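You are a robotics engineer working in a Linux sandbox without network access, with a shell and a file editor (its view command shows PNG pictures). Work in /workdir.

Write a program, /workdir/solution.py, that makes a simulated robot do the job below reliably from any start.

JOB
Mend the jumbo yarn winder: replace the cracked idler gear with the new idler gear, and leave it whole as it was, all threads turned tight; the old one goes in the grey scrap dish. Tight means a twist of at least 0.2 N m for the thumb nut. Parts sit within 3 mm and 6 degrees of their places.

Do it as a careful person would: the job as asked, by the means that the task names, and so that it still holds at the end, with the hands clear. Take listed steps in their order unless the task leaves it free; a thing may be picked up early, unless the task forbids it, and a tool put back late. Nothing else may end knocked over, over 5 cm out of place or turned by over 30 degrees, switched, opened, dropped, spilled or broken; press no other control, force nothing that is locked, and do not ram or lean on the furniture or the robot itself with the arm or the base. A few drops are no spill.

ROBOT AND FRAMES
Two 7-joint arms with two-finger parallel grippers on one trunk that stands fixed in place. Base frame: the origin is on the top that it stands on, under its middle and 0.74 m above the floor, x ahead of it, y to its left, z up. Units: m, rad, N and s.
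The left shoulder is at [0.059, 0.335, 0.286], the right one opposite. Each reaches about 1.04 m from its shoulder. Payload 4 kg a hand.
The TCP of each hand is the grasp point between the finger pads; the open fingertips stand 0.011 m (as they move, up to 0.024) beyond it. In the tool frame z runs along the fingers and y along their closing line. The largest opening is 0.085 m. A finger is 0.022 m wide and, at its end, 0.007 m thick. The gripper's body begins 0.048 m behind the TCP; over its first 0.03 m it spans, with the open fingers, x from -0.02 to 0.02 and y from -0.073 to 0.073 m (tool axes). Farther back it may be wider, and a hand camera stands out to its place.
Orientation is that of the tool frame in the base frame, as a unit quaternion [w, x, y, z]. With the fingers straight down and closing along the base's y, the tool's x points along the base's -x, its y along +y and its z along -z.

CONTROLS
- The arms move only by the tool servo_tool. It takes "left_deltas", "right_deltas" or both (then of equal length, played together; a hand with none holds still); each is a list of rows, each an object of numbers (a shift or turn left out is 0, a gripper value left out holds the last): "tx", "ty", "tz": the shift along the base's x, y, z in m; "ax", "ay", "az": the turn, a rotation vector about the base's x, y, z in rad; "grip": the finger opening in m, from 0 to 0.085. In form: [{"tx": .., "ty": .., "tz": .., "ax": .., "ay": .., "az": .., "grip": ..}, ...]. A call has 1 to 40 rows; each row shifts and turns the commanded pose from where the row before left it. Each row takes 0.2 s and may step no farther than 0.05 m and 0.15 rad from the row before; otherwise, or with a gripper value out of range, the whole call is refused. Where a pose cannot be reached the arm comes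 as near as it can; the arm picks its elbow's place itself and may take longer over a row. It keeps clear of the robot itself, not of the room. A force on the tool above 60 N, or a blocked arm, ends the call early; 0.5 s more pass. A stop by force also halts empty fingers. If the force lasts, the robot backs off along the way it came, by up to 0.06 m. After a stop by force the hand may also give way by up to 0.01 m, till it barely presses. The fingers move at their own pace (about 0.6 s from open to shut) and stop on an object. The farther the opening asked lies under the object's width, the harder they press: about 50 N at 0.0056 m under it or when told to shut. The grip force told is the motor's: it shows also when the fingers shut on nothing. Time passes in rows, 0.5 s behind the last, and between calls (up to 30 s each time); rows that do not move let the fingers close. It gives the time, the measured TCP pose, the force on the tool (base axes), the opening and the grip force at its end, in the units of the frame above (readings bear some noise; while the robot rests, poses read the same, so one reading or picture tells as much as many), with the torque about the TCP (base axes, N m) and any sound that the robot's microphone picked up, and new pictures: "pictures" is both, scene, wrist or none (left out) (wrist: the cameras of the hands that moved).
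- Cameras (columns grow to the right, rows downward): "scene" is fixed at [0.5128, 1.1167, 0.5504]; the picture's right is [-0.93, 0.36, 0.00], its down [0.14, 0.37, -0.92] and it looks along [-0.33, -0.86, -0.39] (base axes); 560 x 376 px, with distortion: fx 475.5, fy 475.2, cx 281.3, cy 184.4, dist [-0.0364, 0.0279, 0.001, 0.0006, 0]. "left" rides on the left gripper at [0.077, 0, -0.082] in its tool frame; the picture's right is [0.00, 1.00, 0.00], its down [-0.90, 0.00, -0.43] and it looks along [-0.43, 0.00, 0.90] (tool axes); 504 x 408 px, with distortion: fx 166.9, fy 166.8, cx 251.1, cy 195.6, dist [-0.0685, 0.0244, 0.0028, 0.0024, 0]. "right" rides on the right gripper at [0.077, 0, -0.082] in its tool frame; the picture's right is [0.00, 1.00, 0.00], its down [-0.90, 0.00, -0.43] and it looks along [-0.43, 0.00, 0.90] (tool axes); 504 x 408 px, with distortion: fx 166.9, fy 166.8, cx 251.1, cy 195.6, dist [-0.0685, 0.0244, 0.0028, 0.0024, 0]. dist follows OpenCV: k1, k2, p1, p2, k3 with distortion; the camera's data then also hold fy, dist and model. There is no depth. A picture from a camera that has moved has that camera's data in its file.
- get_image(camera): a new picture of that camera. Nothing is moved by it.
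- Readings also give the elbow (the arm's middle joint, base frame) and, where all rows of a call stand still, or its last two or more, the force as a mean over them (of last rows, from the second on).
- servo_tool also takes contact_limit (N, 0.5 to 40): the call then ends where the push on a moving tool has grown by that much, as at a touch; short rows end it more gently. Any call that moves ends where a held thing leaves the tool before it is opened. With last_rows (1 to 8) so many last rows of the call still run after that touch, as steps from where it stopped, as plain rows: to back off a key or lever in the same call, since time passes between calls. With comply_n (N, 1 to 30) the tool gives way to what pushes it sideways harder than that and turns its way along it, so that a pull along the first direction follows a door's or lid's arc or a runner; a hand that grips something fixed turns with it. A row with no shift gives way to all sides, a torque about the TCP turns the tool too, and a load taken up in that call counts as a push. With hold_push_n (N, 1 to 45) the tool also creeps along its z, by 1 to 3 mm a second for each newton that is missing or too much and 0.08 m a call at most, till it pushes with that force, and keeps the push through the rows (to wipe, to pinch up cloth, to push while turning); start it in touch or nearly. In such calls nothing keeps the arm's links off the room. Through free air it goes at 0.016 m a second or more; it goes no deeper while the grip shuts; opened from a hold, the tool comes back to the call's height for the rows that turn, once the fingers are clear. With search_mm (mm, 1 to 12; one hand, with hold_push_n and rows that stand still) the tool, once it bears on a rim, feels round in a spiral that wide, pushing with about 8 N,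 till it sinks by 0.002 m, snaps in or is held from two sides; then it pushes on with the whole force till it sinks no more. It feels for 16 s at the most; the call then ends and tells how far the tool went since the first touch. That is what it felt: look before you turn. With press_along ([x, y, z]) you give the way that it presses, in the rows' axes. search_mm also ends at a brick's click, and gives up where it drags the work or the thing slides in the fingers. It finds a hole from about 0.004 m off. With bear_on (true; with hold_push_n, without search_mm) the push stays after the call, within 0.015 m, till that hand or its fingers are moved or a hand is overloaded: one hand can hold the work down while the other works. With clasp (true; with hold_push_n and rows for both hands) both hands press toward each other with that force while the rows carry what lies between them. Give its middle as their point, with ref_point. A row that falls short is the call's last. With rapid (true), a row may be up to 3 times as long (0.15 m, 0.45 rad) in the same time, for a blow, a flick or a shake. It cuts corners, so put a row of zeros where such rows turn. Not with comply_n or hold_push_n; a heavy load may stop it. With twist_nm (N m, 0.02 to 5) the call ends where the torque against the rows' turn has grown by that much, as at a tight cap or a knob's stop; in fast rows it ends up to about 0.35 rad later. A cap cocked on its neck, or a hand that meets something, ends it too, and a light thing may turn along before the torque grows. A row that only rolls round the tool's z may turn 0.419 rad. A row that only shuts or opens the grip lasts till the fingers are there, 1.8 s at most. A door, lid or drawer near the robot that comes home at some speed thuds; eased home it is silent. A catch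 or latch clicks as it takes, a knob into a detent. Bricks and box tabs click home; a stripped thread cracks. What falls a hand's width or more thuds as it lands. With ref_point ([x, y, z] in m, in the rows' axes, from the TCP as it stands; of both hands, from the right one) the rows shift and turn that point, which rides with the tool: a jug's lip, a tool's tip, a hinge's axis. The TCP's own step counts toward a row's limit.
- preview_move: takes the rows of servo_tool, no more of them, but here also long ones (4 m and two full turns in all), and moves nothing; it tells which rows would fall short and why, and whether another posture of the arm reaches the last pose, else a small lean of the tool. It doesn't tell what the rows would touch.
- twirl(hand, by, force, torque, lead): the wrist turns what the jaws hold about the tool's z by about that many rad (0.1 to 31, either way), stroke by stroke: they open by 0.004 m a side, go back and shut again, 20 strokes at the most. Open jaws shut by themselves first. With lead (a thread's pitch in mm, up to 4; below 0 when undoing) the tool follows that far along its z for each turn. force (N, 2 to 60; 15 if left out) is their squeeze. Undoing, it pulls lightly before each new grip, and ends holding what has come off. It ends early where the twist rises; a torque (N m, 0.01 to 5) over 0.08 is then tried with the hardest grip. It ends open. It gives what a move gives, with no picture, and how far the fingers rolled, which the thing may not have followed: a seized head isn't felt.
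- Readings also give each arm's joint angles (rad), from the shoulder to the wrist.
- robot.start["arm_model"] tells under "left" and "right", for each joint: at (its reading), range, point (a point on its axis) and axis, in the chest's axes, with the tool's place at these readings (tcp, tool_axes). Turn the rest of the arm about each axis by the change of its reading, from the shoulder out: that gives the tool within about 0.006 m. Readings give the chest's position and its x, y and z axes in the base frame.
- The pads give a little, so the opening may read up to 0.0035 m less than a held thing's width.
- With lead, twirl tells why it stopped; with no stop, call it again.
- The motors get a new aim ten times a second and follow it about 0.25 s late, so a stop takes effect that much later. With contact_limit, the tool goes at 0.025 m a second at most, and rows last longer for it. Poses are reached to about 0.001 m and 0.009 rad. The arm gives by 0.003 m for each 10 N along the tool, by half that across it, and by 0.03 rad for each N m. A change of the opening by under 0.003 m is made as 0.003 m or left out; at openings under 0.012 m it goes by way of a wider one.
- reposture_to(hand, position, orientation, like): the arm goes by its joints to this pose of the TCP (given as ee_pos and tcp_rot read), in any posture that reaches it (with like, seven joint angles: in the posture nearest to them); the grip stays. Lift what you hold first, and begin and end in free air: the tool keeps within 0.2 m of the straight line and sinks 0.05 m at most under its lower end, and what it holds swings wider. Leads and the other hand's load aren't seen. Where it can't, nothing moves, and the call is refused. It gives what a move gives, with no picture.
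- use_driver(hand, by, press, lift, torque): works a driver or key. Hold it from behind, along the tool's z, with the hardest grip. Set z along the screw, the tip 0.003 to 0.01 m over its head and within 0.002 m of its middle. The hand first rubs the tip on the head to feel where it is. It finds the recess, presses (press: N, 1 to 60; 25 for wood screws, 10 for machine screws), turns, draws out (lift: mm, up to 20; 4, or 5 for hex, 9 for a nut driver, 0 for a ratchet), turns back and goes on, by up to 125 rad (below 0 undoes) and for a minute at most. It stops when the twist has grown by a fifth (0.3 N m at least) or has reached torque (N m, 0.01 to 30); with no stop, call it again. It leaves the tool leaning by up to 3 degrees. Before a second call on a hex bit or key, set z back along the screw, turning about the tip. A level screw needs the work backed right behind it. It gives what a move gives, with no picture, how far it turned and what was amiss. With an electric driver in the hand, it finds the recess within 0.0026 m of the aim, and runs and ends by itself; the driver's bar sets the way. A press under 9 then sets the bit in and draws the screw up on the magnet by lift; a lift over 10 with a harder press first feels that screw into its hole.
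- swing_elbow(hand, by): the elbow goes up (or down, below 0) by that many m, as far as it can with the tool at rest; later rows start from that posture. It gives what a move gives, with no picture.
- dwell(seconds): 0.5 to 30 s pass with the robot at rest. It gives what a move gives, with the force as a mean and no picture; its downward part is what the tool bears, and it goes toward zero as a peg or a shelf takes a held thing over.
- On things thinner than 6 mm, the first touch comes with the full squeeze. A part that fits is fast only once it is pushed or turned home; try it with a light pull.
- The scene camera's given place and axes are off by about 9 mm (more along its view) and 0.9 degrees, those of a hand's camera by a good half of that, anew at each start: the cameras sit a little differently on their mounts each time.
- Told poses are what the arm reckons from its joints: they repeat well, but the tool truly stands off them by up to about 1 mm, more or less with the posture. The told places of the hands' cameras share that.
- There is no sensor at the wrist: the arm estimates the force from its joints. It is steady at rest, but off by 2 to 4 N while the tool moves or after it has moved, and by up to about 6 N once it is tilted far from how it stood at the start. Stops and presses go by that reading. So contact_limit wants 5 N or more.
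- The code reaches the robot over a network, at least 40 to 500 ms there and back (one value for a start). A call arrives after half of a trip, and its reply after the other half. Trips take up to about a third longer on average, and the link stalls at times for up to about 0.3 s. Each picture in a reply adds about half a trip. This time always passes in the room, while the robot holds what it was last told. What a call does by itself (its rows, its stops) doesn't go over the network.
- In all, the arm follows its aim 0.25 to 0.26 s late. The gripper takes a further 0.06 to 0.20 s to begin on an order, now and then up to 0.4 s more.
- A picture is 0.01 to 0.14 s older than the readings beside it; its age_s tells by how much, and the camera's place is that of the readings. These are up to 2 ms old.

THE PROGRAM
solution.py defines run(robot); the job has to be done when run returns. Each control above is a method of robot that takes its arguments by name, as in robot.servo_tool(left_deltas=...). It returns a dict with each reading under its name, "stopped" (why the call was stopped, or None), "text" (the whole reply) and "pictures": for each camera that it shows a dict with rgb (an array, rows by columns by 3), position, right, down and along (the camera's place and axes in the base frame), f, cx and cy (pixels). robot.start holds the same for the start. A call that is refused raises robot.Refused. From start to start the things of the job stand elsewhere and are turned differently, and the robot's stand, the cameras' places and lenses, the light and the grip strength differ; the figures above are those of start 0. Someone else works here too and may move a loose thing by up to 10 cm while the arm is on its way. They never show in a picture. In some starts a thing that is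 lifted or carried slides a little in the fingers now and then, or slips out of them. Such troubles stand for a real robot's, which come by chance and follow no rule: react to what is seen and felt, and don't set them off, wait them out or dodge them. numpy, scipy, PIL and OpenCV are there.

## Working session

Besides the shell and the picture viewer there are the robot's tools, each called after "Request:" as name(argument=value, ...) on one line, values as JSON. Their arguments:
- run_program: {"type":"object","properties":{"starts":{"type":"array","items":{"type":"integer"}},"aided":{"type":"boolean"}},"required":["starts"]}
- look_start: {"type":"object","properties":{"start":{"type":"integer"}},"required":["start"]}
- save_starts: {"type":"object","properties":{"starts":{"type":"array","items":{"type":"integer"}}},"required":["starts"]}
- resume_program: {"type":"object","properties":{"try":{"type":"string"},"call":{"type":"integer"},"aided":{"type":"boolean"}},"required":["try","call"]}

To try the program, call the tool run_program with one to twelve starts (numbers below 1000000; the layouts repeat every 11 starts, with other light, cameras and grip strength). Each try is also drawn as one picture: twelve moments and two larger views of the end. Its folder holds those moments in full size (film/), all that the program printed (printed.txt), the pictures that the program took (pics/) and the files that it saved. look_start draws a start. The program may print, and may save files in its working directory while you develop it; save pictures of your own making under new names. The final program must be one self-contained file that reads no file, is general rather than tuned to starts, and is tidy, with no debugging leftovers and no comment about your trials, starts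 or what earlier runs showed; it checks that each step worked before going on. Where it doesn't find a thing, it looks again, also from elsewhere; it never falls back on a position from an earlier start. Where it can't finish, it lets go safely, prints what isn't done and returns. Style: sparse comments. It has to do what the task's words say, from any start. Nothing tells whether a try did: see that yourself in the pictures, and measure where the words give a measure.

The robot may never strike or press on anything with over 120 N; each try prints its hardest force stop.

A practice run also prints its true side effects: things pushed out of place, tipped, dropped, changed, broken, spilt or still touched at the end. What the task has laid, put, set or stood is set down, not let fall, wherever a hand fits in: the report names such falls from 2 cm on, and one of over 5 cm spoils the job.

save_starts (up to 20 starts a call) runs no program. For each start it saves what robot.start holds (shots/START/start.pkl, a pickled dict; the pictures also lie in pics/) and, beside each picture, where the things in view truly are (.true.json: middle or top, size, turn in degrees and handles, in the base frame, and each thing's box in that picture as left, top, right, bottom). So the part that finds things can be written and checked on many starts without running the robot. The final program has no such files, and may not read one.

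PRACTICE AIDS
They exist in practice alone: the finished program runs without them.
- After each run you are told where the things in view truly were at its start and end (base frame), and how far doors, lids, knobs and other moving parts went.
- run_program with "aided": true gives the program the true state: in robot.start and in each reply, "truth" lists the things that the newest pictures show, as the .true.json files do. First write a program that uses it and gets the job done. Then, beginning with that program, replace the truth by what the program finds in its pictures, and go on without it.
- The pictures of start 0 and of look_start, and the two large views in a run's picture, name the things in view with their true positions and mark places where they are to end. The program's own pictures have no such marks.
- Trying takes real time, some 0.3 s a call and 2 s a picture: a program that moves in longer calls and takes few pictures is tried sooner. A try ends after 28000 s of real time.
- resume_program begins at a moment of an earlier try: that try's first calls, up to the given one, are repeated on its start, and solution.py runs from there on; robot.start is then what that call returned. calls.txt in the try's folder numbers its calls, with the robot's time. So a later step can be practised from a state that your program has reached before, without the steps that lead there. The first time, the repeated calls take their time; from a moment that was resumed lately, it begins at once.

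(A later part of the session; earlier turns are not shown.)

```bash
cd /workdir && wc -l src/*.py dev/hooks.py && cat src/a_geom.py
```

```text
  191 src/a_geom.py
   94 src/b_models.py
  256 src/c_vision.py
  292 src/d_arm.py
  724 src/e_job.py
  112 dev/hooks.py
 1669 total
"""Replace the cracked idler gear of the jumbo yarn winder."""
from contextlib import suppress
from copy import copy
from itertools import product

import cv2
import numpy as np
from scipy.sparse import csr_matrix
from scipy.sparse.csgraph import dijkstra
from scipy.spatial import ConvexHull
from scipy.spatial.transform import Rotation

UP = np.array([0.0, 0.0, 1.0])


class Failed(Exception):
    pass


class Hemmed(Failed):
    """The hand has no room to take a part."""

    def __init__(self, part):
        super().__init__(f'the hand does not get at the {part.name}')
        self.part = part


class Anew(Exception):
    """A part has got away or does not sit right in the fingers: the step has to begin again."""


# ---------------------------------------------------------------- poses

def pose(shift=(0, 0, 0), turn=(0, 0, 0)):
    T = np.eye(4)
    T[:3, :3] = Rotation.from_rotvec(turn).as_matrix()
    T[:3, 3] = shift
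    return T


def flat(x=0.0, y=0.0, z=0.0, yaw=0.0):
    return pose((x, y, z), (0, 0, yaw))


def apply(T, points):
    return np.asarray(points, float) @ T[:3, :3].T + T[:3, 3]


def rotvec(T):
    return Rotation.from_matrix(T[:3, :3]).as_rotvec()


def yaw_of(T):
    return np.arctan2(T[1, 0], T[0, 0])


def tilt_of(T):
    return np.arccos(np.clip(T[2, 2], -1, 1))


def apart(A, B):
    return norm(A[:3, 3] - B[:3, 3])


def wrap(angle, period=2 * np.pi):
    return (angle + period / 2) % period - period / 2


def heading(angle):
    return np.array([np.cos(angle), np.sin(angle), 0.0])


def unit(v):
    return v / np.maximum(np.linalg.norm(v, axis=-1, keepdims=True), 1e-12)


inv, norm = np.linalg.inv, np.linalg.norm


# ---------------------------------------------------------------- shapes

def drum(radius, z0, z1, x=0.0, y=0.0, top=None, sides=24):
    a = np.arange(sides) * 2 * np.pi / sides
    return np.array([(x + r * np.cos(t), y + r * np.sin(t), z)
                     for r, z in ((radius, z0), (top or radius, z1)) for t in a])


def slab(x0, x1, y0, y1, z0, z1, corner=0.0):
    return np.vstack([drum(corner, z0, z1, x, y, sides=16)
                      for x in (x0 + corner, x1 - corner) for y in (y0 + corner, y1 - corner)])


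def cog(count, root, tip, z0, z1, paint, flank=(0.0021, 0.0019, 0.0008)):
    edge = zip((root - 0.001, (root + tip) / 2, tip), flank)
    tooth = np.array([(r, s * w, z) for r, w in edge for s in (-1, 1) for z in (z0, z1)])
    teeth = [apply(flat(yaw=2 * np.pi * k / count), tooth) for k in range(count)]
    return [(solid, paint) for solid in teeth + [drum(root, z0, z1, sides=2 * count)]]


class Shape:
    """A rigid thing as a union of convex, painted solids."""

    def __init__(self, solids):
        self.solids = solids
        self.paints = np.array([paint for _, paint in solids])
        self.corners = np.vstack([points for points, _ in solids])
        planes, ends, sides, owner = [], [], [], []
        for k, (points, _) in enumerate(solids):
            hull = ConvexHull(points)
            planes.append(np.unique(hull.equations.round(7), axis=0))
            for j in range(3):
                other = hull.neighbors[:, j]
                sharp = (other > np.arange(len(other))) & (norm(hull.equations - hull.equations[other], axis=1) > 1e-6)
                ends.append(points[np.delete(hull.simplices, j, 1)][sharp])
                sides.append(np.stack([hull.equations, hull.equations[other]], 1)[sharp])
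                owner += [k] * sharp.sum()
        self.first = np.cumsum([0] + [len(p) for p in planes[:-1]])
        self.planes, self.ends, self.sides = np.vstack(planes), np.vstack(ends), np.vstack(sides)
        self.owner = np.array(owner)

    def cloud(self):
        """Points spread over the solids, close enough to test them against a map of heights."""
        middles = np.array([points.mean(0) for points, _ in self.solids])[self.owner]
        rims = np.linspace(self.ends[:, 0], self.ends[:, 1], 8)
        points = np.vstack([*rims, *((rims + middles) / 2)])
        kept = np.unique((points / 0.006).round(), axis=0, return_index=True)[1]
        return np.unique(np.vstack([points[kept], self.corners]), axis=0)

    def distance(self, points):
        """About how far the nearest of the points lies outside; below zero inside."""
        return np.maximum.reduceat(points @ self.planes[:, :3].T + self.planes[:, 3], self.first, 1).min()

    def crossings(self, eye, points, margin):
        """Per ray and solid: whether it is hit, and the share of the way to the point at which it is entered."""
        height = self.planes @ np.r_[eye, 1] - margin
        rate = (points - eye) @ self.planes[:, :3].T
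        share = -height / np.where(np.abs(rate) < 1e-12, 1e-12, rate)
        enter = np.maximum.reduceat(np.where(rate < -1e-12, share, 0), self.first, 1)
        leave = np.minimum.reduceat(np.where(rate < -1e-12, np.inf, share), self.first, 1)
        return enter < leave, enter

    def silhouette(self, eye, spacing):
        """Points on the rims of the solids as seen from eye, with their outward ways and solids."""
        facing = self.sides @ np.r_[eye, 1] > 0
        rim = np.flatnonzero(facing[:, 0] != facing[:, 1])
        a, b = self.ends[rim, 0], self.ends[rim, 1]
        out = np.cross(unit(a - eye), b - a)
        run = np.r_[0, np.cumsum(norm(out, axis=1))]
        at = np.arange(spacing / 2, run[-1], spacing)
        k = np.searchsorted(run, at) - 1
        out = unit(out) * np.sign((out * self.sides[rim, :, :3].sum(1)).sum(1))[:, None]
        share = (at - run[k]) / (run[k + 1] - run[k])
        return a[k] + share[:, None] * (b - a)[k], out[k], self.owner[rim[k]]


class Thing:
    """A shape at the pose T. It looks the same after 1 / folds of a turn."""

    def __init__(self, name, shape, T=None, folds=1):
        self.name, self.shape, self.T, self.folds = name, shape, T, folds
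        self.paint = shape.paints[0]
        self.radius = norm(shape.corners[:, :2], axis=1).max()
        self.height = shape.corners[:, 2].max()
        self.seated = False

    def at(self, T):
        twin = copy(self)
        twin.T = T
        return twin


class Part(Thing):
    """A thing to be handled.

    Upright, the TCP takes it at grasp (in its own frame), the jaws closing along its y on width. Lying otherwise, it
    is taken across a waist: a frame and the width along its y. It is free of the winder once it is rise above its
    seat. The rough shape leaves out what is too fine to search for."""

    def __init__(self, name, shape, seat, folds, grasp, width, rise, waists, rough=None, is_round=True):
        super().__init__(name, shape, folds=folds)
        self.seat, self.grasp, self.width, self.rise = seat, grasp, width, rise
        self.waists, self.rough, self.is_round = waists, rough or shape, is_round
        self.cloud = shape.cloud()
        self.middle = self.cloud.mean(0)
        self.size = norm(self.cloud - self.middle, axis=1).max()

    def centre(self):
        return apply(self.T, self.middle)

    def stands(self):
        return tilt_of(self.T) < 0.25 and abs(self.T[2, 3]) < 0.006
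```

```bash
cd /workdir && cat src/b_models.py
```

```text
# ---------------------------------------------------------------- the winder, about its idler pin, x toward the spindle

# Mean and spread of log(red / green), log(blue / green) and log(green), with the table as the reference.
PAINTS = {name: np.float32(tone) for name, tone in {
    'table': ((-0.12, -0.28, 4.9), (0.05, 0.055, 0.6)),
    'green': ((-0.65, -0.55, 4.6), (0.22, 0.2, 0.6)),
    'white': ((0.03, -0.12, 5.4), (0.04, 0.08, 0.3)),
    'grey': ((0.07, -0.06, 4.8), (0.045, 0.05, 0.4)),
    'wood': ((0.24, -0.5, 5.15), (0.08, 0.15, 0.35)),
    'brown': ((0.45, -0.35, 4.25), (0.14, 0.12, 0.4)),
    'brass': ((0.35, -1.1, 4.3), (0.18, 0.35, 0.5)),
    'yellow': ((0.15, -1.1, 5.0), (0.08, 0.3, 0.4)),
    'dark': ((0.1, -0.12, 3.9), (0.1, 0.12, 0.45)),
}.items()}
ANY_WAY = (0.01,) * 3 + (0.3,) * 3
MOUNT_SLACK = np.array([0.004] * 3 + [0.008] * 3)

STUDS = (-0.05, 0.05)
BASE = [(slab(-0.1816, 0.148, -0.0747, 0.0747, 0.0015, 0.0176, 0.02), 'wood')]
FRAME = Shape(BASE + [(drum(0.0054, 0.0176, 0.0202, x, y, sides=12), 'dark')
                      for x in (-0.165, 0.1082) for y in (-0.058, 0.058)]
              + [(drum(0.0093, 0.0176, 0.05, 0, y), 'wood') for y in STUDS]
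              + [(drum(0.003, 0.05, 0.068, 0, y, sides=8), 'plain') for y in STUDS]
              + [(drum(0.0103, 0.0176, 0.0205), 'dark'), (drum(0.004, 0.02, 0.059, sides=8), 'plain'),
                 (drum(0.004, 0.018, 0.155, 0.13, 0.05, top=0.008, sides=8), 'plain')])
CRANK = Shape(cog(30, 0.0546, 0.063, 0.022, 0.034, 'white')
              + [(drum(0.0075, 0.0446, 0.0584), 'dark'), (drum(0.011, 0.035, 0.087, -0.042, sides=8), 'plain')])
SPINDLE = Shape(cog(10, 0.015, 0.0232, 0.022, 0.034, 'white')
                + [(drum(0.01, 0.035, 0.063, top=0.008), 'plain'),
                   (slab(-0.005, 0.005, -0.005, 0.005, 0.063, 0.079), 'plain')])
BRIDGE = Shape([(slab(-0.0147, 0.0147, -0.0638, 0.0638, 0.0003, 0.0102, 0.006), 'brown'),
                (slab(0, 0.0632, -0.0147, 0.0147, 0.0003, 0.0102, 0.006), 'brown')])
NUT = Shape([(drum(0.0129, 0.007, 0.016), 'brass'), (drum(0.008, 0, 0.007), 'brass')])
CONE = pose((0.0007, 0, 0.0324), (0, 0.2, 0))
HEAD = Shape([(drum(0.0217, 0.0005, 0.03), 'wood'), (apply(CONE, drum(0.0468, 0, 0.0035, sides=40)), 'wood'),
              (apply(CONE, drum(0.0183, 0.0035, 0.0893, top=0.0132)), 'wood')])
DISH_FLOOR, DISH_BLOCK = 0.003, slab(-0.055, 0.055, -0.055, 0.055, 0, 0.022, 0.012)
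DISH_WALLS = slab(0.052, 0.055, -0.044, 0.044, 0, 0.022), DISH_BLOCK[(DISH_BLOCK[:, :2] > 0.042).all(1)]
DISH = Shape([(DISH_BLOCK * (1, 1, DISH_FLOOR / 0.022), 'grey')]
             + [(apply(flat(yaw=k * np.pi / 2), wall), 'grey') for wall in DISH_WALLS for k in range(4)])

CRANK_SEAT, SPINDLE_SEAT = flat(-0.0866), flat(0.0466, yaw=np.pi / 10)
GEAR_SEAT, BRIDGE_SEAT, HEAD_SEAT = flat(z=0.021), flat(z=0.05), SPINDLE_SEAT @ flat(z=0.063)
NUT_SEATS = [flat(0, y, 0.06) for y in STUDS]


def joined(*placed):
    return Shape([(apply(T, points), paint) for shape, T in placed for points, paint in shape.solids])


SKETCH = joined((Shape(BASE), flat()), (Shape([(drum(0.059, 0.021, 0.035), 'white')]), CRANK_SEAT),
                (BRIDGE, BRIDGE_SEAT), (HEAD, HEAD_SEAT))


def winding_head():
    waists = [(CONE @ flat(z=0.045), 0.032), (CONE @ flat(z=0.07), 0.029), (flat(z=0.014), 0.0434)]
    return Part('winding head', HEAD, HEAD_SEAT, 1, (0.0155, 0, 0.087), 0.0325, 0.016, waists)


def thumb_nut(seat):
    return Part('thumb nut', NUT, seat, 16, (0, 0, 0.0275), 0.027, 0.008, [(flat(z=0.0115), 0.027)])


def gear_bridge():
    waists = [(flat(x, y, 0.0052, np.pi / 2 * (y != 0)), 0.03) for x, y in ((0.034, 0), (0, 0.036), (0, -0.036))]
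    return Part('gear bridge', BRIDGE, BRIDGE_SEAT, 1, (0.031, 0, 0.0255), 0.03, 0.029, waists, is_round=False)


def idler_gear(name, paint):
    hub = [(drum(0.0114, 0.01, 0.0285), paint)]
    shape, rough = cog(13, 0.021, 0.0291, 0.0014, 0.012, paint), [(drum(0.026, 0.0014, 0.012), paint)]
    waists = [(flat(z=0.0067), 0.0575), (flat(z=0.021), 0.0236)]
    return Part(name, Shape(shape + hub), GEAR_SEAT, 13, (0, 0, 0.041), 0.0236, 0.038, waists, Shape(rough + hub))


def fingertip(opening):
    return np.interp(opening, (0.018, 0.04, 0.06, 0.085), (0.0244, 0.0226, 0.0191, 0.0109))


def gripper(opening):
    tip, y = fingertip(opening), opening / 2
    finger = np.vstack([slab(-0.0115, 0.0115, y, y + 0.008, tip - 0.001, tip),
                        slab(-0.0115, 0.0115, y, y + 0.015, tip - 0.038, tip - 0.018)])
    link = np.vstack([slab(-0.015, 0.015, y, y + 0.022, tip - 0.05, tip - 0.036),
                      slab(-0.021, 0.021, 0.012, 0.073, -0.09, -0.055)])
    body = np.vstack([slab(-0.02, 0.02, -0.04, 0.04, -0.06, -0.048), drum(0.04, -0.12, -0.08, sides=12)])
    return Shape([(points * (1, side, 1), 'dark') for points in (finger, link) for side in (1, -1)] + [(body, 'dark')])


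def hand_cloud(opening):
    camera = slab(0.055, 0.108, -0.022, 0.022, -0.12, -0.068)
    return Shape(gripper(opening).solids + [(camera, 'dark'), (drum(0.06, -0.3, -0.13, sides=12), 'white')]).cloud()
```

```bash
cd /workdir && cat src/c_vision.py
```

```text
# ---------------------------------------------------------------- pictures

def sample(image, uv, how=cv2.INTER_LINEAR):
    uv = np.asarray(uv, np.float32)
    rows = uv.reshape(-1, uv.shape[-2], 2)
    return cv2.remap(image, rows, None, how).reshape(uv.shape[:-1] + image.shape[2:])


class View:
    """A picture with its camera; mount is the shared correction of where that camera sits."""

    def __init__(self, picture, mount, blockers=()):
        axes = np.stack([picture['right'], picture['down'], picture['along']], 1)
        self.told = pose(picture['position'], Rotation.from_matrix(axes).as_rotvec())
        self.mount, self.blockers = mount, list(blockers)
        self.focal = np.array([picture['f'], picture['fy']])
        self.centre = np.array([picture['cx'], picture['cy']])
        self.dist = picture['dist']
        rgb = cv2.GaussianBlur(picture['rgb'].astype(np.float32), (0, 0), 0.7)
        self.size = np.array(rgb.shape[1::-1])
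        r, g, b = cv2.split(rgb)
        light = (r + g + b) / 3
        bands = cv2.merge([light, 2 * (r - g), 1.5 * (b - g)])
        level = cv2.GaussianBlur(light, (0, 0), 3)[..., None] + 40
        self.slopes = [cv2.Scharr(bands, -1, dx, 1 - dx) / 32 / level for dx in (1, 0)]
        log = np.log(rgb + 4)
        tone = np.dstack([log[..., 0] - log[..., 1], log[..., 2] - log[..., 1], log[..., 1]])
        green = (np.abs(tone[..., :2] - PAINTS['table'][0][:2]) < 0.13).all(-1)
        if green.sum() > 1000:
            tone += np.float32(PAINTS['table'][0] - np.median(tone[green], 0))
        self.tone = tone
        odds = {name: np.exp(-0.5 * (((tone - mean) / spread) ** 2).sum(-1)) / np.sqrt(np.prod(spread))
                for name, (mean, spread) in PAINTS.items()}
        total = sum(odds.values()) + 0.1
        self.paint = {name: np.float32(o / total) for name, o in odds.items()}
        self.hollow = np.clip((1 - (light + 2) / (np.float32(cv2.medianBlur(np.uint8(light), 11)) + 2)) / 0.3, 0, 1)

    def camera(self, nudge=np.zeros(6)):
        return self.told @ pose(*np.split(self.mount + nudge, 2))

    def project(self, points, camera=None):
        p = apply(inv(self.camera() if camera is None else camera), points)
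        x, y = np.moveaxis(np.clip(p[..., :2] / np.maximum(p[..., 2:], 1e-3), -9, 9), -1, 0)
        k1, k2, p1, p2, k3 = self.dist
        r = x * x + y * y
        gain = 1 + r * (k1 + r * (k2 + r * k3))
        return np.stack([x * gain + 2 * p1 * x * y + p2 * (r + 2 * x * x),
                         y * gain + p1 * (r + 2 * y * y) + 2 * p2 * x * y], -1) * self.focal + self.centre

    def sees(self, points, others=(), margin=0.001):
        eye, uv = self.camera()[:3, 3], self.project(points)
        clear = ((uv > 4) & (uv < self.size - 5)).all(-1)
        for thing in self.blockers + list(others):
            back = inv(thing.T)
            hit, enter = thing.shape.crossings(apply(back, eye), apply(back, points[clear]), margin)
            clear[clear] = ~(hit & (enter < 1)).any(1)
        return clear

    def single_out(self, paint, things):
        """Mark as 'new' what neither the table nor these things explain, and let that stand for the paint."""
        solids = [(apply(thing.T, points), own) for thing in things for points, own in thing.shape.solids]
        names, back = ['table', *sorted({own for _, own in solids})], inv(self.camera())
        drawn = np.zeros(self.tone.shape[:2], np.uint8)
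        for points, own in sorted(solids, key=lambda solid: solid[0][:, 2].max()):
            if (apply(back, points)[:, 2] > 0.01).all():
                cv2.fillConvexPoly(drawn, cv2.convexHull(self.project(points).astype(np.int32)), names.index(own))
        known, alike = np.zeros((2, *drawn.shape), np.float32)
        for k in np.unique(drawn):
            near = cv2.dilate(np.uint8(drawn == k), np.ones((5, 5)))
            off = (((self.tone - np.median(self.tone[drawn == k], 0)) / (0.2, 0.3, 1.0)) ** 2).sum(-1)
            usual = {'table': self.paint['table'], 'plain': 1}.get(names[k], np.clip(1.5 - off / 2, 0, 1))
            known = np.maximum(known, np.float32(near * usual))
            if names[k] == paint:
                alike = near * self.paint[paint]
        self.paint['new'], self.paint[paint] = 1 - known, np.maximum(1 - known, alike)

    def outline(self, shape, T, others=(), spacing=2.5):
        """The rim points of a shape that should show as edges: points (its frame), normals (picture), paints."""
        eye = self.camera()[:3, 3]
        pixel = norm(T[:3, 3] - eye) / self.focal[0]
        points, out, owner = shape.silhouette(apply(inv(T), eye), spacing * pixel)
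        world, paints = apply(T, points), shape.paints[owner]
        keep = self.sees(world) & (paints != 'plain')
        for other, place in [(shape, T)] + [(t.shape, t.T) for t in others]:
            back, k = inv(place), np.flatnonzero(keep)
            hit, enter = other.crossings(apply(back, eye), apply(back, world[k]), 0.0008)
            hides = (1 - enter) * norm(world[k] - eye, axis=1)[:, None] > 0.002
            if place is T:
                hides |= shape.paints == paints[k, None]
                hides[np.arange(len(k)), owner[k]] = False
            keep[k] = ~(hit & hides).any(1)
        points, out, world = points[keep], out[keep] @ T[:3, :3].T, world[keep]
        uv = self.project(world)
        along = unit(self.project(world + 1e-4 * np.cross(out, unit(world - eye))) - uv)
        normal = along[:, ::-1] * (1, -1)
        normal *= np.sign(((self.project(world + 1e-4 * out) - uv) * normal).sum(1))[:, None]
        return points, normal, paints[keep]

    def edges(self, uv, normal, paints, gap=2.0):
        """At uv (..., n, 2): the slope across each rim, and how far its paint lies inside and not outside."""
        slope = sum(sample(s, uv, cv2.INTER_CUBIC) * normal[:, k, None] for k, s in enumerate(self.slopes))
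        step = np.zeros(uv.shape[:-1])
        for name in set(paints):
            k = paints == name
            inside, outside = (sample(self.paint[name], uv[..., k, :] + s * normal[k]) for s in (-gap, gap))
            step[..., k] = inside - outside
        return norm(slope, axis=-1), step

    def match(self, thing, others, reach):
        points, normal, paints = self.outline(thing.shape, thing.T, others)
        if len(points) < 5:
            return None
        uv = self.project(apply(thing.T, points))
        offsets = np.arange(-reach - 0.5, reach + 0.6, 0.5)
        slope, step = self.edges(uv + offsets[:, None, None] * normal, normal, paints)
        peak = (slope[1:-1] >= slope[:-2]) & (slope[1:-1] > slope[2:])
        worth = (slope / (slope + 0.04) * (0.3 + 0.7 * np.maximum(step, 0)))[1:-1] * peak
        best = (worth * np.exp(-0.5 * (offsets[1:-1, None] / reach) ** 2)).argmax(0)
        k = np.arange(len(points))
        a, b, c = (slope[best + j, k] for j in range(3))
        offset = offsets[best + 1] + 0.25 * np.clip((a - c) / np.minimum(a - 2 * b + c, -1e-9), -1, 1)
        return points, uv + offset[:, None] * normal, normal, worth[best, k]


def fit(things, views, slack, others=(), reaches=(4, 3, 2, 1.5), frame=None, calibrate=False):
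    """Move things as one (and the camera's mount) till their rims lie on edges; gives the share of rim that does.

    slack is how far they are expected to be off, along and about the axes of frame."""
    frame = things[0].T if frame is None else frame
    local = [inv(frame) @ thing.T for thing in things]
    slack = np.r_[slack, MOUNT_SLACK * calibrate]
    free, x, share = np.flatnonzero(slack), np.zeros(12), 0.0
    mount = views[0].mount

    def misses(x):
        T = frame @ pose(x[:3], x[3:6])
        return np.concatenate([((view.project(apply(T @ own, points), view.camera(x[6:])) - edge) * normal).sum(1)
                               for view, own, points, edge, normal, _ in found])

    for reach in reaches:
        found = [(view, own, *match) for view in views for thing, own in zip(things, local)
                 if (match := view.match(thing, [t for t in (*things, *others) if t is not thing], reach))]
        if not found:
            return 0.0
        worth = np.concatenate([match[-1] for match in found])
        slopes = np.stack([(misses(x + 1e-5 * np.eye(12)[k]) - misses(x)) / 1e-5 for k in free], 1)
        for scale in (1.0, 0.6, 0.4, 0.3):
            miss = misses(x)
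            weight = worth / (1 + (miss / (scale * reach)) ** 2) ** 2
            prior = (x + np.r_[np.zeros(6), mount])[free] / slack[free] ** 2
            x[free] -= np.linalg.solve(slopes.T * weight @ slopes + np.diag(slack[free] ** -2),
                                       slopes.T @ (weight * miss) + prior)
        share = np.mean(np.minimum(worth / 0.3, 1) * (np.abs(misses(x)) < 1))
        for thing, own in zip(things, local):
            thing.T = frame @ pose(x[:3], x[3:6]) @ own
        mount += x[6:]
        x[6:] = 0
    return share


def cells(x0, x1, y0, y1, pitch):
    return np.stack(np.meshgrid(np.arange(x0, x1, pitch), np.arange(y0, y1, pitch), [0.0], indexing='ij'), -1)[:, :, 0]


def painted(views, paint, points, others=()):
    """Per view and point: how much the picture shows that paint there, or nan where it doesn't show the point."""
    line = points.reshape(-1, 3)
    maps = [np.where(view.sees(line, others).reshape(points.shape[:2]),
                     sample(view.paint[paint], view.project(points)), np.nan) for view in views]
    return np.array(maps)


def patches(views, paint, radius, heights, centre, span, others=()):
    """The places at these heights where a patch of that paint and size is seen, the plainest first."""
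    pitch = max(radius / 5, 0.004)
    grid, worths = cells(centre[0] - span, centre[0] + span, centre[1] - span, centre[1] + span, pitch), []
    for height in heights:
        maps = painted(views, paint, grid + height * UP, others)
        mean = np.nansum(maps, 0) / (np.isfinite(maps).sum(0) + 0.5)
        worths.append(np.subtract(*(cv2.GaussianBlur(mean, (0, 0), blur * radius / pitch) for blur in (0.6, 1.5))))
    worth, grid[..., 2] = np.max(worths, 0), np.array(heights)[np.argmax(worths, 0)]
    peaks = (worth >= cv2.dilate(worth, np.ones((7, 7)))) & (worth > 0.02)
    return grid[peaks][np.argsort(-worth[peaks])]


def ranked(shape, views, guesses, shifts, others, gap):
    """Each guessed pose at its best shift, with how well its rims match there; the best first."""
    found = []
    for T in guesses:
        total, count = np.zeros(len(shifts)), 10.0
        for view in views:
            points, normal, paints = view.outline(shape, T, others, spacing=1.5 * gap)
            if len(points) > 4:
                uv = view.project(apply(T, points) + shifts[:, None])
                slope, step = view.edges(uv, normal, paints, gap)
                total += (0.7 * step + 0.3 * slope / (slope + 0.04)).sum(1)
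                count += len(points)
        found.append((total.max() / count, pose(shifts[total.argmax()]) @ T))
    return sorted(found, key=lambda option: -option[0])


def search(shape, views, guesses, others=(), span=0.012, gap=2.0):
    """The best of the guessed poses, each shifted about on the table, and how well its rims match."""
    shifts = cells(-span, span * 1.01, -span, span * 1.01, span / 4).reshape(-1, 3)
    return max([(0.0, None)] + ranked(shape, views, guesses, shifts, others, gap), key=lambda option: option[0])


def turns(spot, folds, step, rest=np.eye(4)):
    return [flat(*spot[:2], 0, yaw) @ rest for yaw in np.arange(0, 2 * np.pi / folds - 1e-6, step)]


def cube(span, count):
    return np.stack(np.meshgrid(*[np.linspace(-span, span, count)] * 3), -1).reshape(-1, 3)


def tumbles(count):
    """Turns spread evenly over all the ways to lie."""
    k = np.arange(count) + 0.5
    angles = np.stack([2.399963 * k, np.arccos(1 - 2 * k / count), 2.602581 * k], 1)
    return [pose(turn=turn) for turn in Rotation.from_euler('ZYZ', angles).as_rotvec()]


def likeness(part, views, others):
    """What speaks for a part's pose besides its rims: it shows there, rests on something, and its bore is dark."""
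    points = apply(part.T, part.cloud)
    gap = min(points[:, 2].min(), *(thing.shape.distance(apply(inv(thing.T), points)) for thing in others))
    shown = painted(views, part.paint, points[None], others)
    dark = []
    for view in views if part.folds > 1 else ():
        for z, out in ((0.0, -0.002), (part.height, 0.002)):
            if view.sees(apply(part.T, [(0, 0, z + out)]), [part, *others])[0]:
                dark += list(sample(view.hollow, view.project(apply(part.T, [(0, 0, z)]))))
    return (0.15 * np.mean(dark or 0) - 30 * max(0, abs(gap) - 0.0015)
            - max(0, 0.65 - np.nansum(shown) / (np.isfinite(shown).sum() + 0.2 * len(points))))


def any_pose(part, views, spot, others):
    """The pose, however tilted, in which a part near that spot suits the pictures best, after how well it does."""
    guesses = [pose(spot) @ T @ pose(-part.middle) for T in tumbles(200 if part.is_round else 800)]
    pixel = np.mean([norm(spot - view.told[:3, 3]) / view.focal[0] for view in views])
    gap, axis, best = max(2.0, part.size / 10 / pixel), part.waists[0][0], (0.0, None)
    spins = [axis @ T @ inv(axis) for T in turns((0, 0), part.folds, 1 / part.folds if part.is_round else 7)]
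    over = axis @ pose(turn=(np.pi, 0, 0)) @ inv(axis)
    starts = [T for _, T in ranked(part.rough, views, guesses, cube(0.004 + 0.35 * part.size, 7), (), gap)[:8]]
    for k in range(9):
        T = starts[k] if k < 8 else best[1] @ over
        trial = part.at(ranked(part.shape, views, [T @ spin for spin in spins], cube(gap * pixel, 5), (), 2.0)[0][1])
        share = fit([trial], views, ANY_WAY, others, (gap + 1, gap, 3, 2, 1.5), trial.T @ pose(part.middle))
        score = share + likeness(trial, views, others)
        if best[1] is None or score > best[0]:
            best = score, trial.T
    if not part.is_round and tilt_of(best[1]) > np.pi / 2:
        return best[0], best[1] @ over
    return best
```

```bash
cd /workdir && cat src/d_arm.py
```

```text
# ---------------------------------------------------------------- the arm

FINGERS_DOWN = pose(turn=(np.pi, 0, 0))
WRIST = np.array([0, 0, -0.3095])
UPPER_ARM, FOREARM, NEAREST, FARTHEST = 0.421, 0.314, 0.245, 0.715
OPEN = 0.085


def upright(x, y, z, yaw):
    """The tool pointing down, with its camera toward yaw."""
    return flat(x, y, z, yaw) @ FINGERS_DOWN


def raised(T, height):
    return pose(height * UP) @ T


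def turned(T, turn, point):
    return pose(point, turn) @ pose(-np.asarray(point)) @ T


def tool_yaw(T):
    return np.arctan2(T[0, 1], -T[1, 1])


def lean_of(T):
    return np.arccos(np.clip(-T[2, 2], -1, 1))


class Arm:
    def __init__(self, robot, hand):
        self.robot, self.hand = robot, hand
        start, model = robot.start, robot.start['arm_model'][hand]
        self.shoulder = np.array(model['point'][1]) @ start['chest axes'] + start['chest position']
        self.roll_sign = -np.sign(np.dot(model['axis'][6], model['tool_axes'][2]))
        self.swing_sign = np.sign(model['axis'][0][2])
        self.mount = np.zeros(6)
        self.read(start)
        self.first_view = View(start['pictures'][hand], self.mount, [Thing('hand', gripper(self.opening), self.T)])
        self.camera_to_tool = inv(self.first_view.told) @ self.T

    def read(self, reply, aim=None):
        """Take in a reply. The commanded pose isn't told, so it is tracked from the rows and the readings."""
        turn = Rotation.from_quat(np.roll(reply[self.hand + '_tcp_rot'], -1)).as_rotvec()
        self.T = pose(reply[self.hand + '_ee_pos'], turn)
        self.opening = reply[self.hand + '_gripper_width']
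        self.joints = np.array(reply[self.hand + '_joint angles'])
        self.torque = reply[self.hand + '_wrist_torque'][2]
        self.stopped = reply.get('stopped')
        if aim is None or self.stopped or apart(self.T, aim) > 0.0015:
            self.aim, self.trust = self.T, 0.5
        else:
            off = inv(aim) @ self.T
            self.aim = aim @ pose(self.trust * off[:3, 3], self.trust * rotvec(off))
            self.trust = max(0.25, self.trust / (1 + self.trust))

    def move(self, *targets, step=0.03, turn=0.14, grip=None, **options):
        """Go straight through the target poses; false if the move was stopped or fell short."""
        rows, aims, at = [], [], self.aim
        for target in targets:
            shift, spin = target[:3, 3] - at[:3, 3], rotvec(target @ inv(at))
            count = int(max(1, np.ceil(norm(shift) / step), np.ceil(norm(spin) / turn)))
            for k in range(1, count + 1):
                rows.append(dict(zip(('tx', 'ty', 'tz', 'ax', 'ay', 'az'), (np.r_[shift, spin] / count).tolist())))
                aims.append(turned(pose(shift * k / count) @ at, spin * k / count, at[:3, 3] + shift * k / count))
            at = target
        if grip is not None:
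            rows[0]['grip'] = float(grip)
        for k in range(0, len(rows), 40):
            aim = aims[k:k + 40][-1]
            self.read(self.robot.servo_tool(**{self.hand + '_deltas': rows[k:k + 40]}, **options), aim)
            if self.stopped or apart(self.T, aim) > 0.01:
                return False
        return True

    def grip(self, opening):
        self.read(self.robot.servo_tool(**{self.hand + '_deltas': [{'grip': float(opening)}]}), self.aim)

    def roll(self, angle, advance=0.0, step=0.4, **options):
        """Turn about the tool's z, anticlockwise from above, and rise by advance."""
        count = int(np.ceil(abs(angle) / step))
        return self.move(*[self.aim @ flat(z=-advance * k / count, yaw=-angle * k / count)
                           for k in range(1, count + 1)], turn=0.41, **options)

    def twirl(self, **options):
        self.read(self.robot.twirl(hand=self.hand, **options))

    def wound_up(self):
        """Whether the shoulder or the wrist has flipped over, so that its joints stand the long way round."""
        first, _, third, _, fifth = np.abs(self.joints[:5])
        return first + third > 3.5 or first > 2.9 or fifth > 2.3

    def unwind(self):
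        like = self.joints * (0, 0, 0, 1, 0, 1, 0)
        like[[0, 6]] = self.swing_sign * self.bearing(self.T[:3, 3]), self.roll_sign * self.twist(self.T)
        orientation = np.roll(Rotation.from_matrix(self.T[:3, :3]).as_quat(), 1)
        with suppress(self.robot.Refused):
            self.read(self.robot.reposture_to(hand=self.hand, position=self.T[:3, 3].tolist(),
                                              orientation=orientation.tolist(), like=like.tolist()))

    def look(self):
        view = View(self.robot.get_image(camera=self.hand)['pictures'][self.hand], self.mount)
        view.tool = view.told @ self.camera_to_tool
        view.blockers.append(Thing('hand', gripper(self.opening), view.tool))
        return view

    def bearing(self, point):
        return np.arctan2(point[..., 1] - self.shoulder[1], point[..., 0] - self.shoulder[0])

    def twist(self, T):
        """How far the wrist is rolled from the middle of its range at that pose."""
        return wrap(tool_yaw(T) - self.bearing(T[:3, 3]))

    def twist_now(self):
        about = 1.2 * self.roll_sign * self.joints[6]
        return about + wrap(self.twist(self.aim) - about)

    def works_at(self, point):
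        out = norm((point - self.shoulder)[:2])
        return 0.15 < out < 0.8 and abs(self.bearing(point)) < 2.2 and norm(point[:2]) > 0.25

    def fold(self, wrists):
        """How far the wrist has to rise from these places for the arm to fold that far."""
        wrists = wrists - self.shoulder
        return np.sqrt(np.maximum(NEAREST ** 2 - norm(wrists[..., :2], axis=-1) ** 2, 0)) - wrists[..., 2]

    def reaches(self, T):
        return NEAREST <= norm(apply(T, WRIST) - self.shoulder) <= FARTHEST

    def strain(self, T):
        """How near a leaning tool brings the wrist to its limits or to being straight; 0 while it is well clear."""
        if not self.reaches(T):
            return np.inf
        wrist = apply(T, WRIST)
        far = norm(wrist - self.shoulder)
        dip = (np.arccos((far ** 2 + FOREARM ** 2 - UPPER_ARM ** 2) / (2 * far * FOREARM))
               - np.arcsin((wrist - self.shoulder)[2] / far))
        forearm = upright(0, 0, 0, self.bearing(wrist) + np.pi) @ pose(turn=(0, dip - np.pi / 2, 0))
        swing, bend, roll = Rotation.from_matrix((inv(forearm) @ T @ flat(yaw=np.pi))[:3, :3]).as_euler('ZYZ')
        over = np.maximum([abs(swing) - 1.5, abs(bend - 1.15) - 0.65, abs(roll) - 2.5], 0)
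        return 25 * lean_of(T) * (over ** 2).sum() + 20 * max(0, abs(self.twist(T)) - 2.65)

    def leaned(self, T, pivot):
        """T, leaned about pivot toward or away from the shoulder no more than it takes to be in reach."""
        axis = heading(self.bearing(pivot) + np.pi / 2)
        for angle in sorted(np.radians(np.arange(-45, 45, 0.5)), key=abs):
            if self.reaches(leaning := turned(T, angle * axis, pivot)):
                return leaning
        raise Failed('a place is out of reach')

    def turn_to(self, goal):
        """The tool's turn on the way to goal that keeps the wrist within its range."""
        return self.twist(goal) + self.bearing(goal[:3, 3]) - self.twist_now() - self.bearing(self.aim[:3, 3])

    def direct(self, goal):
        """A track of (turn, x, y) to goal that only skirts the shoulder."""
        points = np.linspace(self.aim[:3, 3], goal[:3, 3]) - self.shoulder
        out = norm(points[:, :2], axis=1)
        points = points * np.maximum(1, min(out[0], out[-1], 0.3) / out)[:, None] + self.shoulder
        swing = self.bearing(points) - self.bearing(points[0])
        return np.c_[swing + np.linspace(0, self.turn_to(goal) - swing[-1]), points[:, :2]]

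    def route(self, goal, track=None):
        """Evenly spaced poses from here to goal, along a track."""
        track = self.direct(goal) if track is None else track
        first, last = (np.r_[T[2, 3], rotvec(inv(upright(0, 0, 0, tool_yaw(T))) @ T)] for T in (self.aim, goal))
        run = np.r_[0, np.cumsum(np.abs(np.diff(track, axis=0) / (0.12, 0.018, 0.018)).max(1))] + 1e-9
        poses = []
        for share in np.linspace(0, 1, int(run[-1] + norm((last - first)[1:]) / 0.2) + 2):
            turn, x, y = (np.interp(share * run[-1], run, values) for values in track.T)
            z, *lean = first + share * (last - first)
            poses.append(upright(x, y, z, tool_yaw(self.aim) + turn) @ pose(turn=lean))
        return poses


# ---------------------------------------------------------------- the table

class Bench:
    """Where the table is bare, and how high the things on it stand."""

    PITCH, CORNER, STEP, TALLEST = 0.005, np.array([-0.5, -1.1]), 0.02, 0.28

    def __init__(self):
        self.grid = cells(self.CORNER[0], 1.2, self.CORNER[1], 1.1, self.PITCH)
        self.top = np.zeros(self.grid.shape[:2], bool)
        self.clutter = np.zeros(self.grid.shape[:2], np.float32)
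        self.see_through = np.zeros((round(self.TALLEST / self.STEP), *self.top.shape), int)

    def index(self, points, cell_map):
        size = np.array(cell_map.shape)
        k = (points[..., :2] - self.CORNER) / self.PITCH * size / self.top.shape
        return tuple(np.moveaxis(np.clip(k.round().astype(int), 0, size - 1), -1, 0))

    def grown(self, cell_map, margin):
        size = 2 * round(margin / self.PITCH * len(cell_map) / len(self.top)) + 1
        return cv2.dilate(np.float32(cell_map), cv2.getStructuringElement(cv2.MORPH_ELLIPSE, (size, size)))

    def heights(self, things, zoom=1):
        tops = np.zeros(zoom * np.array(self.top.shape), np.float32)
        solids = [apply(thing.T, points) for thing in things for points, _ in thing.shape.solids]
        for points in sorted(solids, key=lambda p: p[:, 2].max()):
            rim = cv2.convexHull(np.stack(self.index(points, tops)[::-1], 1).astype(np.int32))
            cv2.fillConvexPoly(tops, rim, float(points[:, 2].max()))
        return tops

    def survey(self, views, things):
        """What is neither table nor one of the things is clutter, as high as no picture sees the table through it."""
        for level, count in enumerate(self.see_through):
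            count += (painted(views, 'table', self.grid + level * self.STEP * UP) > 0.5).sum(0)
        known = self.grown(self.heights(things) > 0, 0.015) > 0
        bare = cv2.morphologyEx(np.uint8(self.see_through[0] >= 2), cv2.MORPH_OPEN, np.ones((3, 3)))
        labels = cv2.connectedComponents(np.uint8(bare | known))[1]
        joined_up = labels == labels[self.index(things[0].T[:3, 3], labels)]
        rim = cv2.convexHull(np.argwhere(joined_up & (bare > 0))[:, ::-1].astype(np.int32))
        self.top = cv2.fillConvexPoly(np.zeros_like(bare), rim, 1) > 0
        strange = cv2.morphologyEx(np.uint8(self.top & ~joined_up), cv2.MORPH_OPEN, np.ones((5, 5))) > 0
        self.clutter[:] = 0.01 * strange
        for level, count in enumerate(self.see_through[1:], 2):
            self.clutter[strange & (count == 0)] = level * self.STEP

    def terrain(self, things, margin, zoom=1):
        clutter = np.kron(self.grown(self.clutter, max(margin, 0.015)), np.ones((zoom, zoom), np.float32))
        return np.maximum(self.grown(self.heights(things, zoom), margin), clutter)

    def clearance(self, terrain, points, table=True):
        below = terrain[self.index(points, terrain)]
        return np.min(points[:, 2] - below, where=table | (below > 0), initial=1.0)

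    def is_top(self, point):
        return self.top[self.index(point, self.top)]

    def is_bare(self, view, spot, radius, others):
        """Whether a picture shows only table about a spot."""
        near = self.grid[norm(self.grid - spot, axis=-1) < radius]
        return (painted([view], 'table', near[None], others) < 0.2).sum() < 20

    def avoid(self, spot, radius):
        self.clutter = np.maximum(self.clutter, np.float32(0.03) * (norm(self.grid - spot, axis=-1) < radius))

    def room(self, blocked):
        return cv2.distanceTransform(np.uint8(~blocked), cv2.DIST_L2, 5) * self.PITCH


class Ways:
    """The best ways to carry a load from where it is: short, low over the table, and away from its edges."""

    PITCH, HALF = np.array([0.3, 0.015, 0.015]), np.array([18, 36, 36])  # in turn, x and y

    def __init__(self, arm, bench, things, load, hand):
        self.arm, self.start = arm, np.r_[0, arm.aim[:2, 3]]
        size = 2 * self.HALF + 1
        self.nodes = self.start + self.PITCH * (np.moveaxis(np.indices(size), 0, -1) - self.HALF)
        places, terrain = self.nodes[0][..., [1, 2, 0]] * (1, 1, 0), bench.terrain(things, 0.025)
        ground, edges = (cell_map[bench.index(places, cell_map)] for cell_map in (terrain, bench.room(~bench.top)))
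        grounded = pose(-np.r_[self.start[1:], apply(arm.aim, load)[:, 2].min()]) @ arm.aim
        body, lifts, barred = apply(grounded, np.vstack([load, hand])), [], []
        for turn in self.nodes[:, 0, 0, 0]:
            points = apply(flat(yaw=turn), body[body[:, 2].argsort()])
            columns, lowest = np.unique((points[:, :2] / self.PITCH[1:]).round().astype(int), True, axis=0)
            needs = [np.roll(ground, -column, (0, 1)) - z for column, z in zip(columns, points[lowest, 2])]
            wrists = places + apply(flat(yaw=turn) @ grounded, WRIST)
            twists = arm.twist_now() + turn + arm.bearing(arm.aim[:3, 3]) - arm.bearing(places)
            lifts.append(np.max(needs + [arm.fold(wrists)], 0))
            barred.append((np.abs(twists) > 2.75) | (norm(wrists - arm.shoulder, axis=-1) > FARTHEST))
        risks = (0.02 + np.array(lifts) + 0.5 * np.maximum(0.1 - edges, 0) + barred).ravel()
        index = np.arange(risks.size).reshape(size)
        steps = np.array([(1, 0, 0), (0, 1, 0), (0, 0, 1), (0, 1, 1), (0, 1, -1)])
        tails = np.tile(index[:-1, :-1, 1:-1].reshape(-1, 1), len(steps))
        heads = tails + steps @ (size[1] * size[2], size[2], 1)
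        rows = norm(steps * (2, 0.75, 0.75), axis=1) + np.abs(risks[tails] - risks[heads]) / 0.04
        graph = csr_matrix(((rows * (risks[tails] + risks[heads]) / 2).ravel(), (tails.ravel(), heads.ravel())),
                           (risks.size,) * 2)
        self.prices, self.before = dijkstra(graph, False, risks.size // 2, return_predecessors=True)

    def node(self, turn, points):
        cell = (np.stack(np.broadcast_arrays(turn, points[..., 0], points[..., 1]), -1) - self.start) / self.PITCH
        return np.ravel_multi_index(np.moveaxis(cell.round().astype(int) + self.HALF, -1, 0), 2 * self.HALF + 1, 'clip')

    def price(self, goal):
        return self.prices[self.node(self.arm.turn_to(goal), goal[:3, 3])]

    def track(self, goal):
        end = np.r_[self.arm.turn_to(goal), goal[:2, 3]]
        trail = [self.node(end[0], end[1:])]
        while self.before[trail[0]] >= 0:
            trail.insert(0, self.before[trail[0]])
        track = np.vstack([self.start, self.nodes.reshape(-1, 3)[trail[1:-1]], end])
        for _ in range(3):
            track[1:-1] = (track[:-2] + 2 * track[1:-1] + track[2:]) / 4
        return track
```

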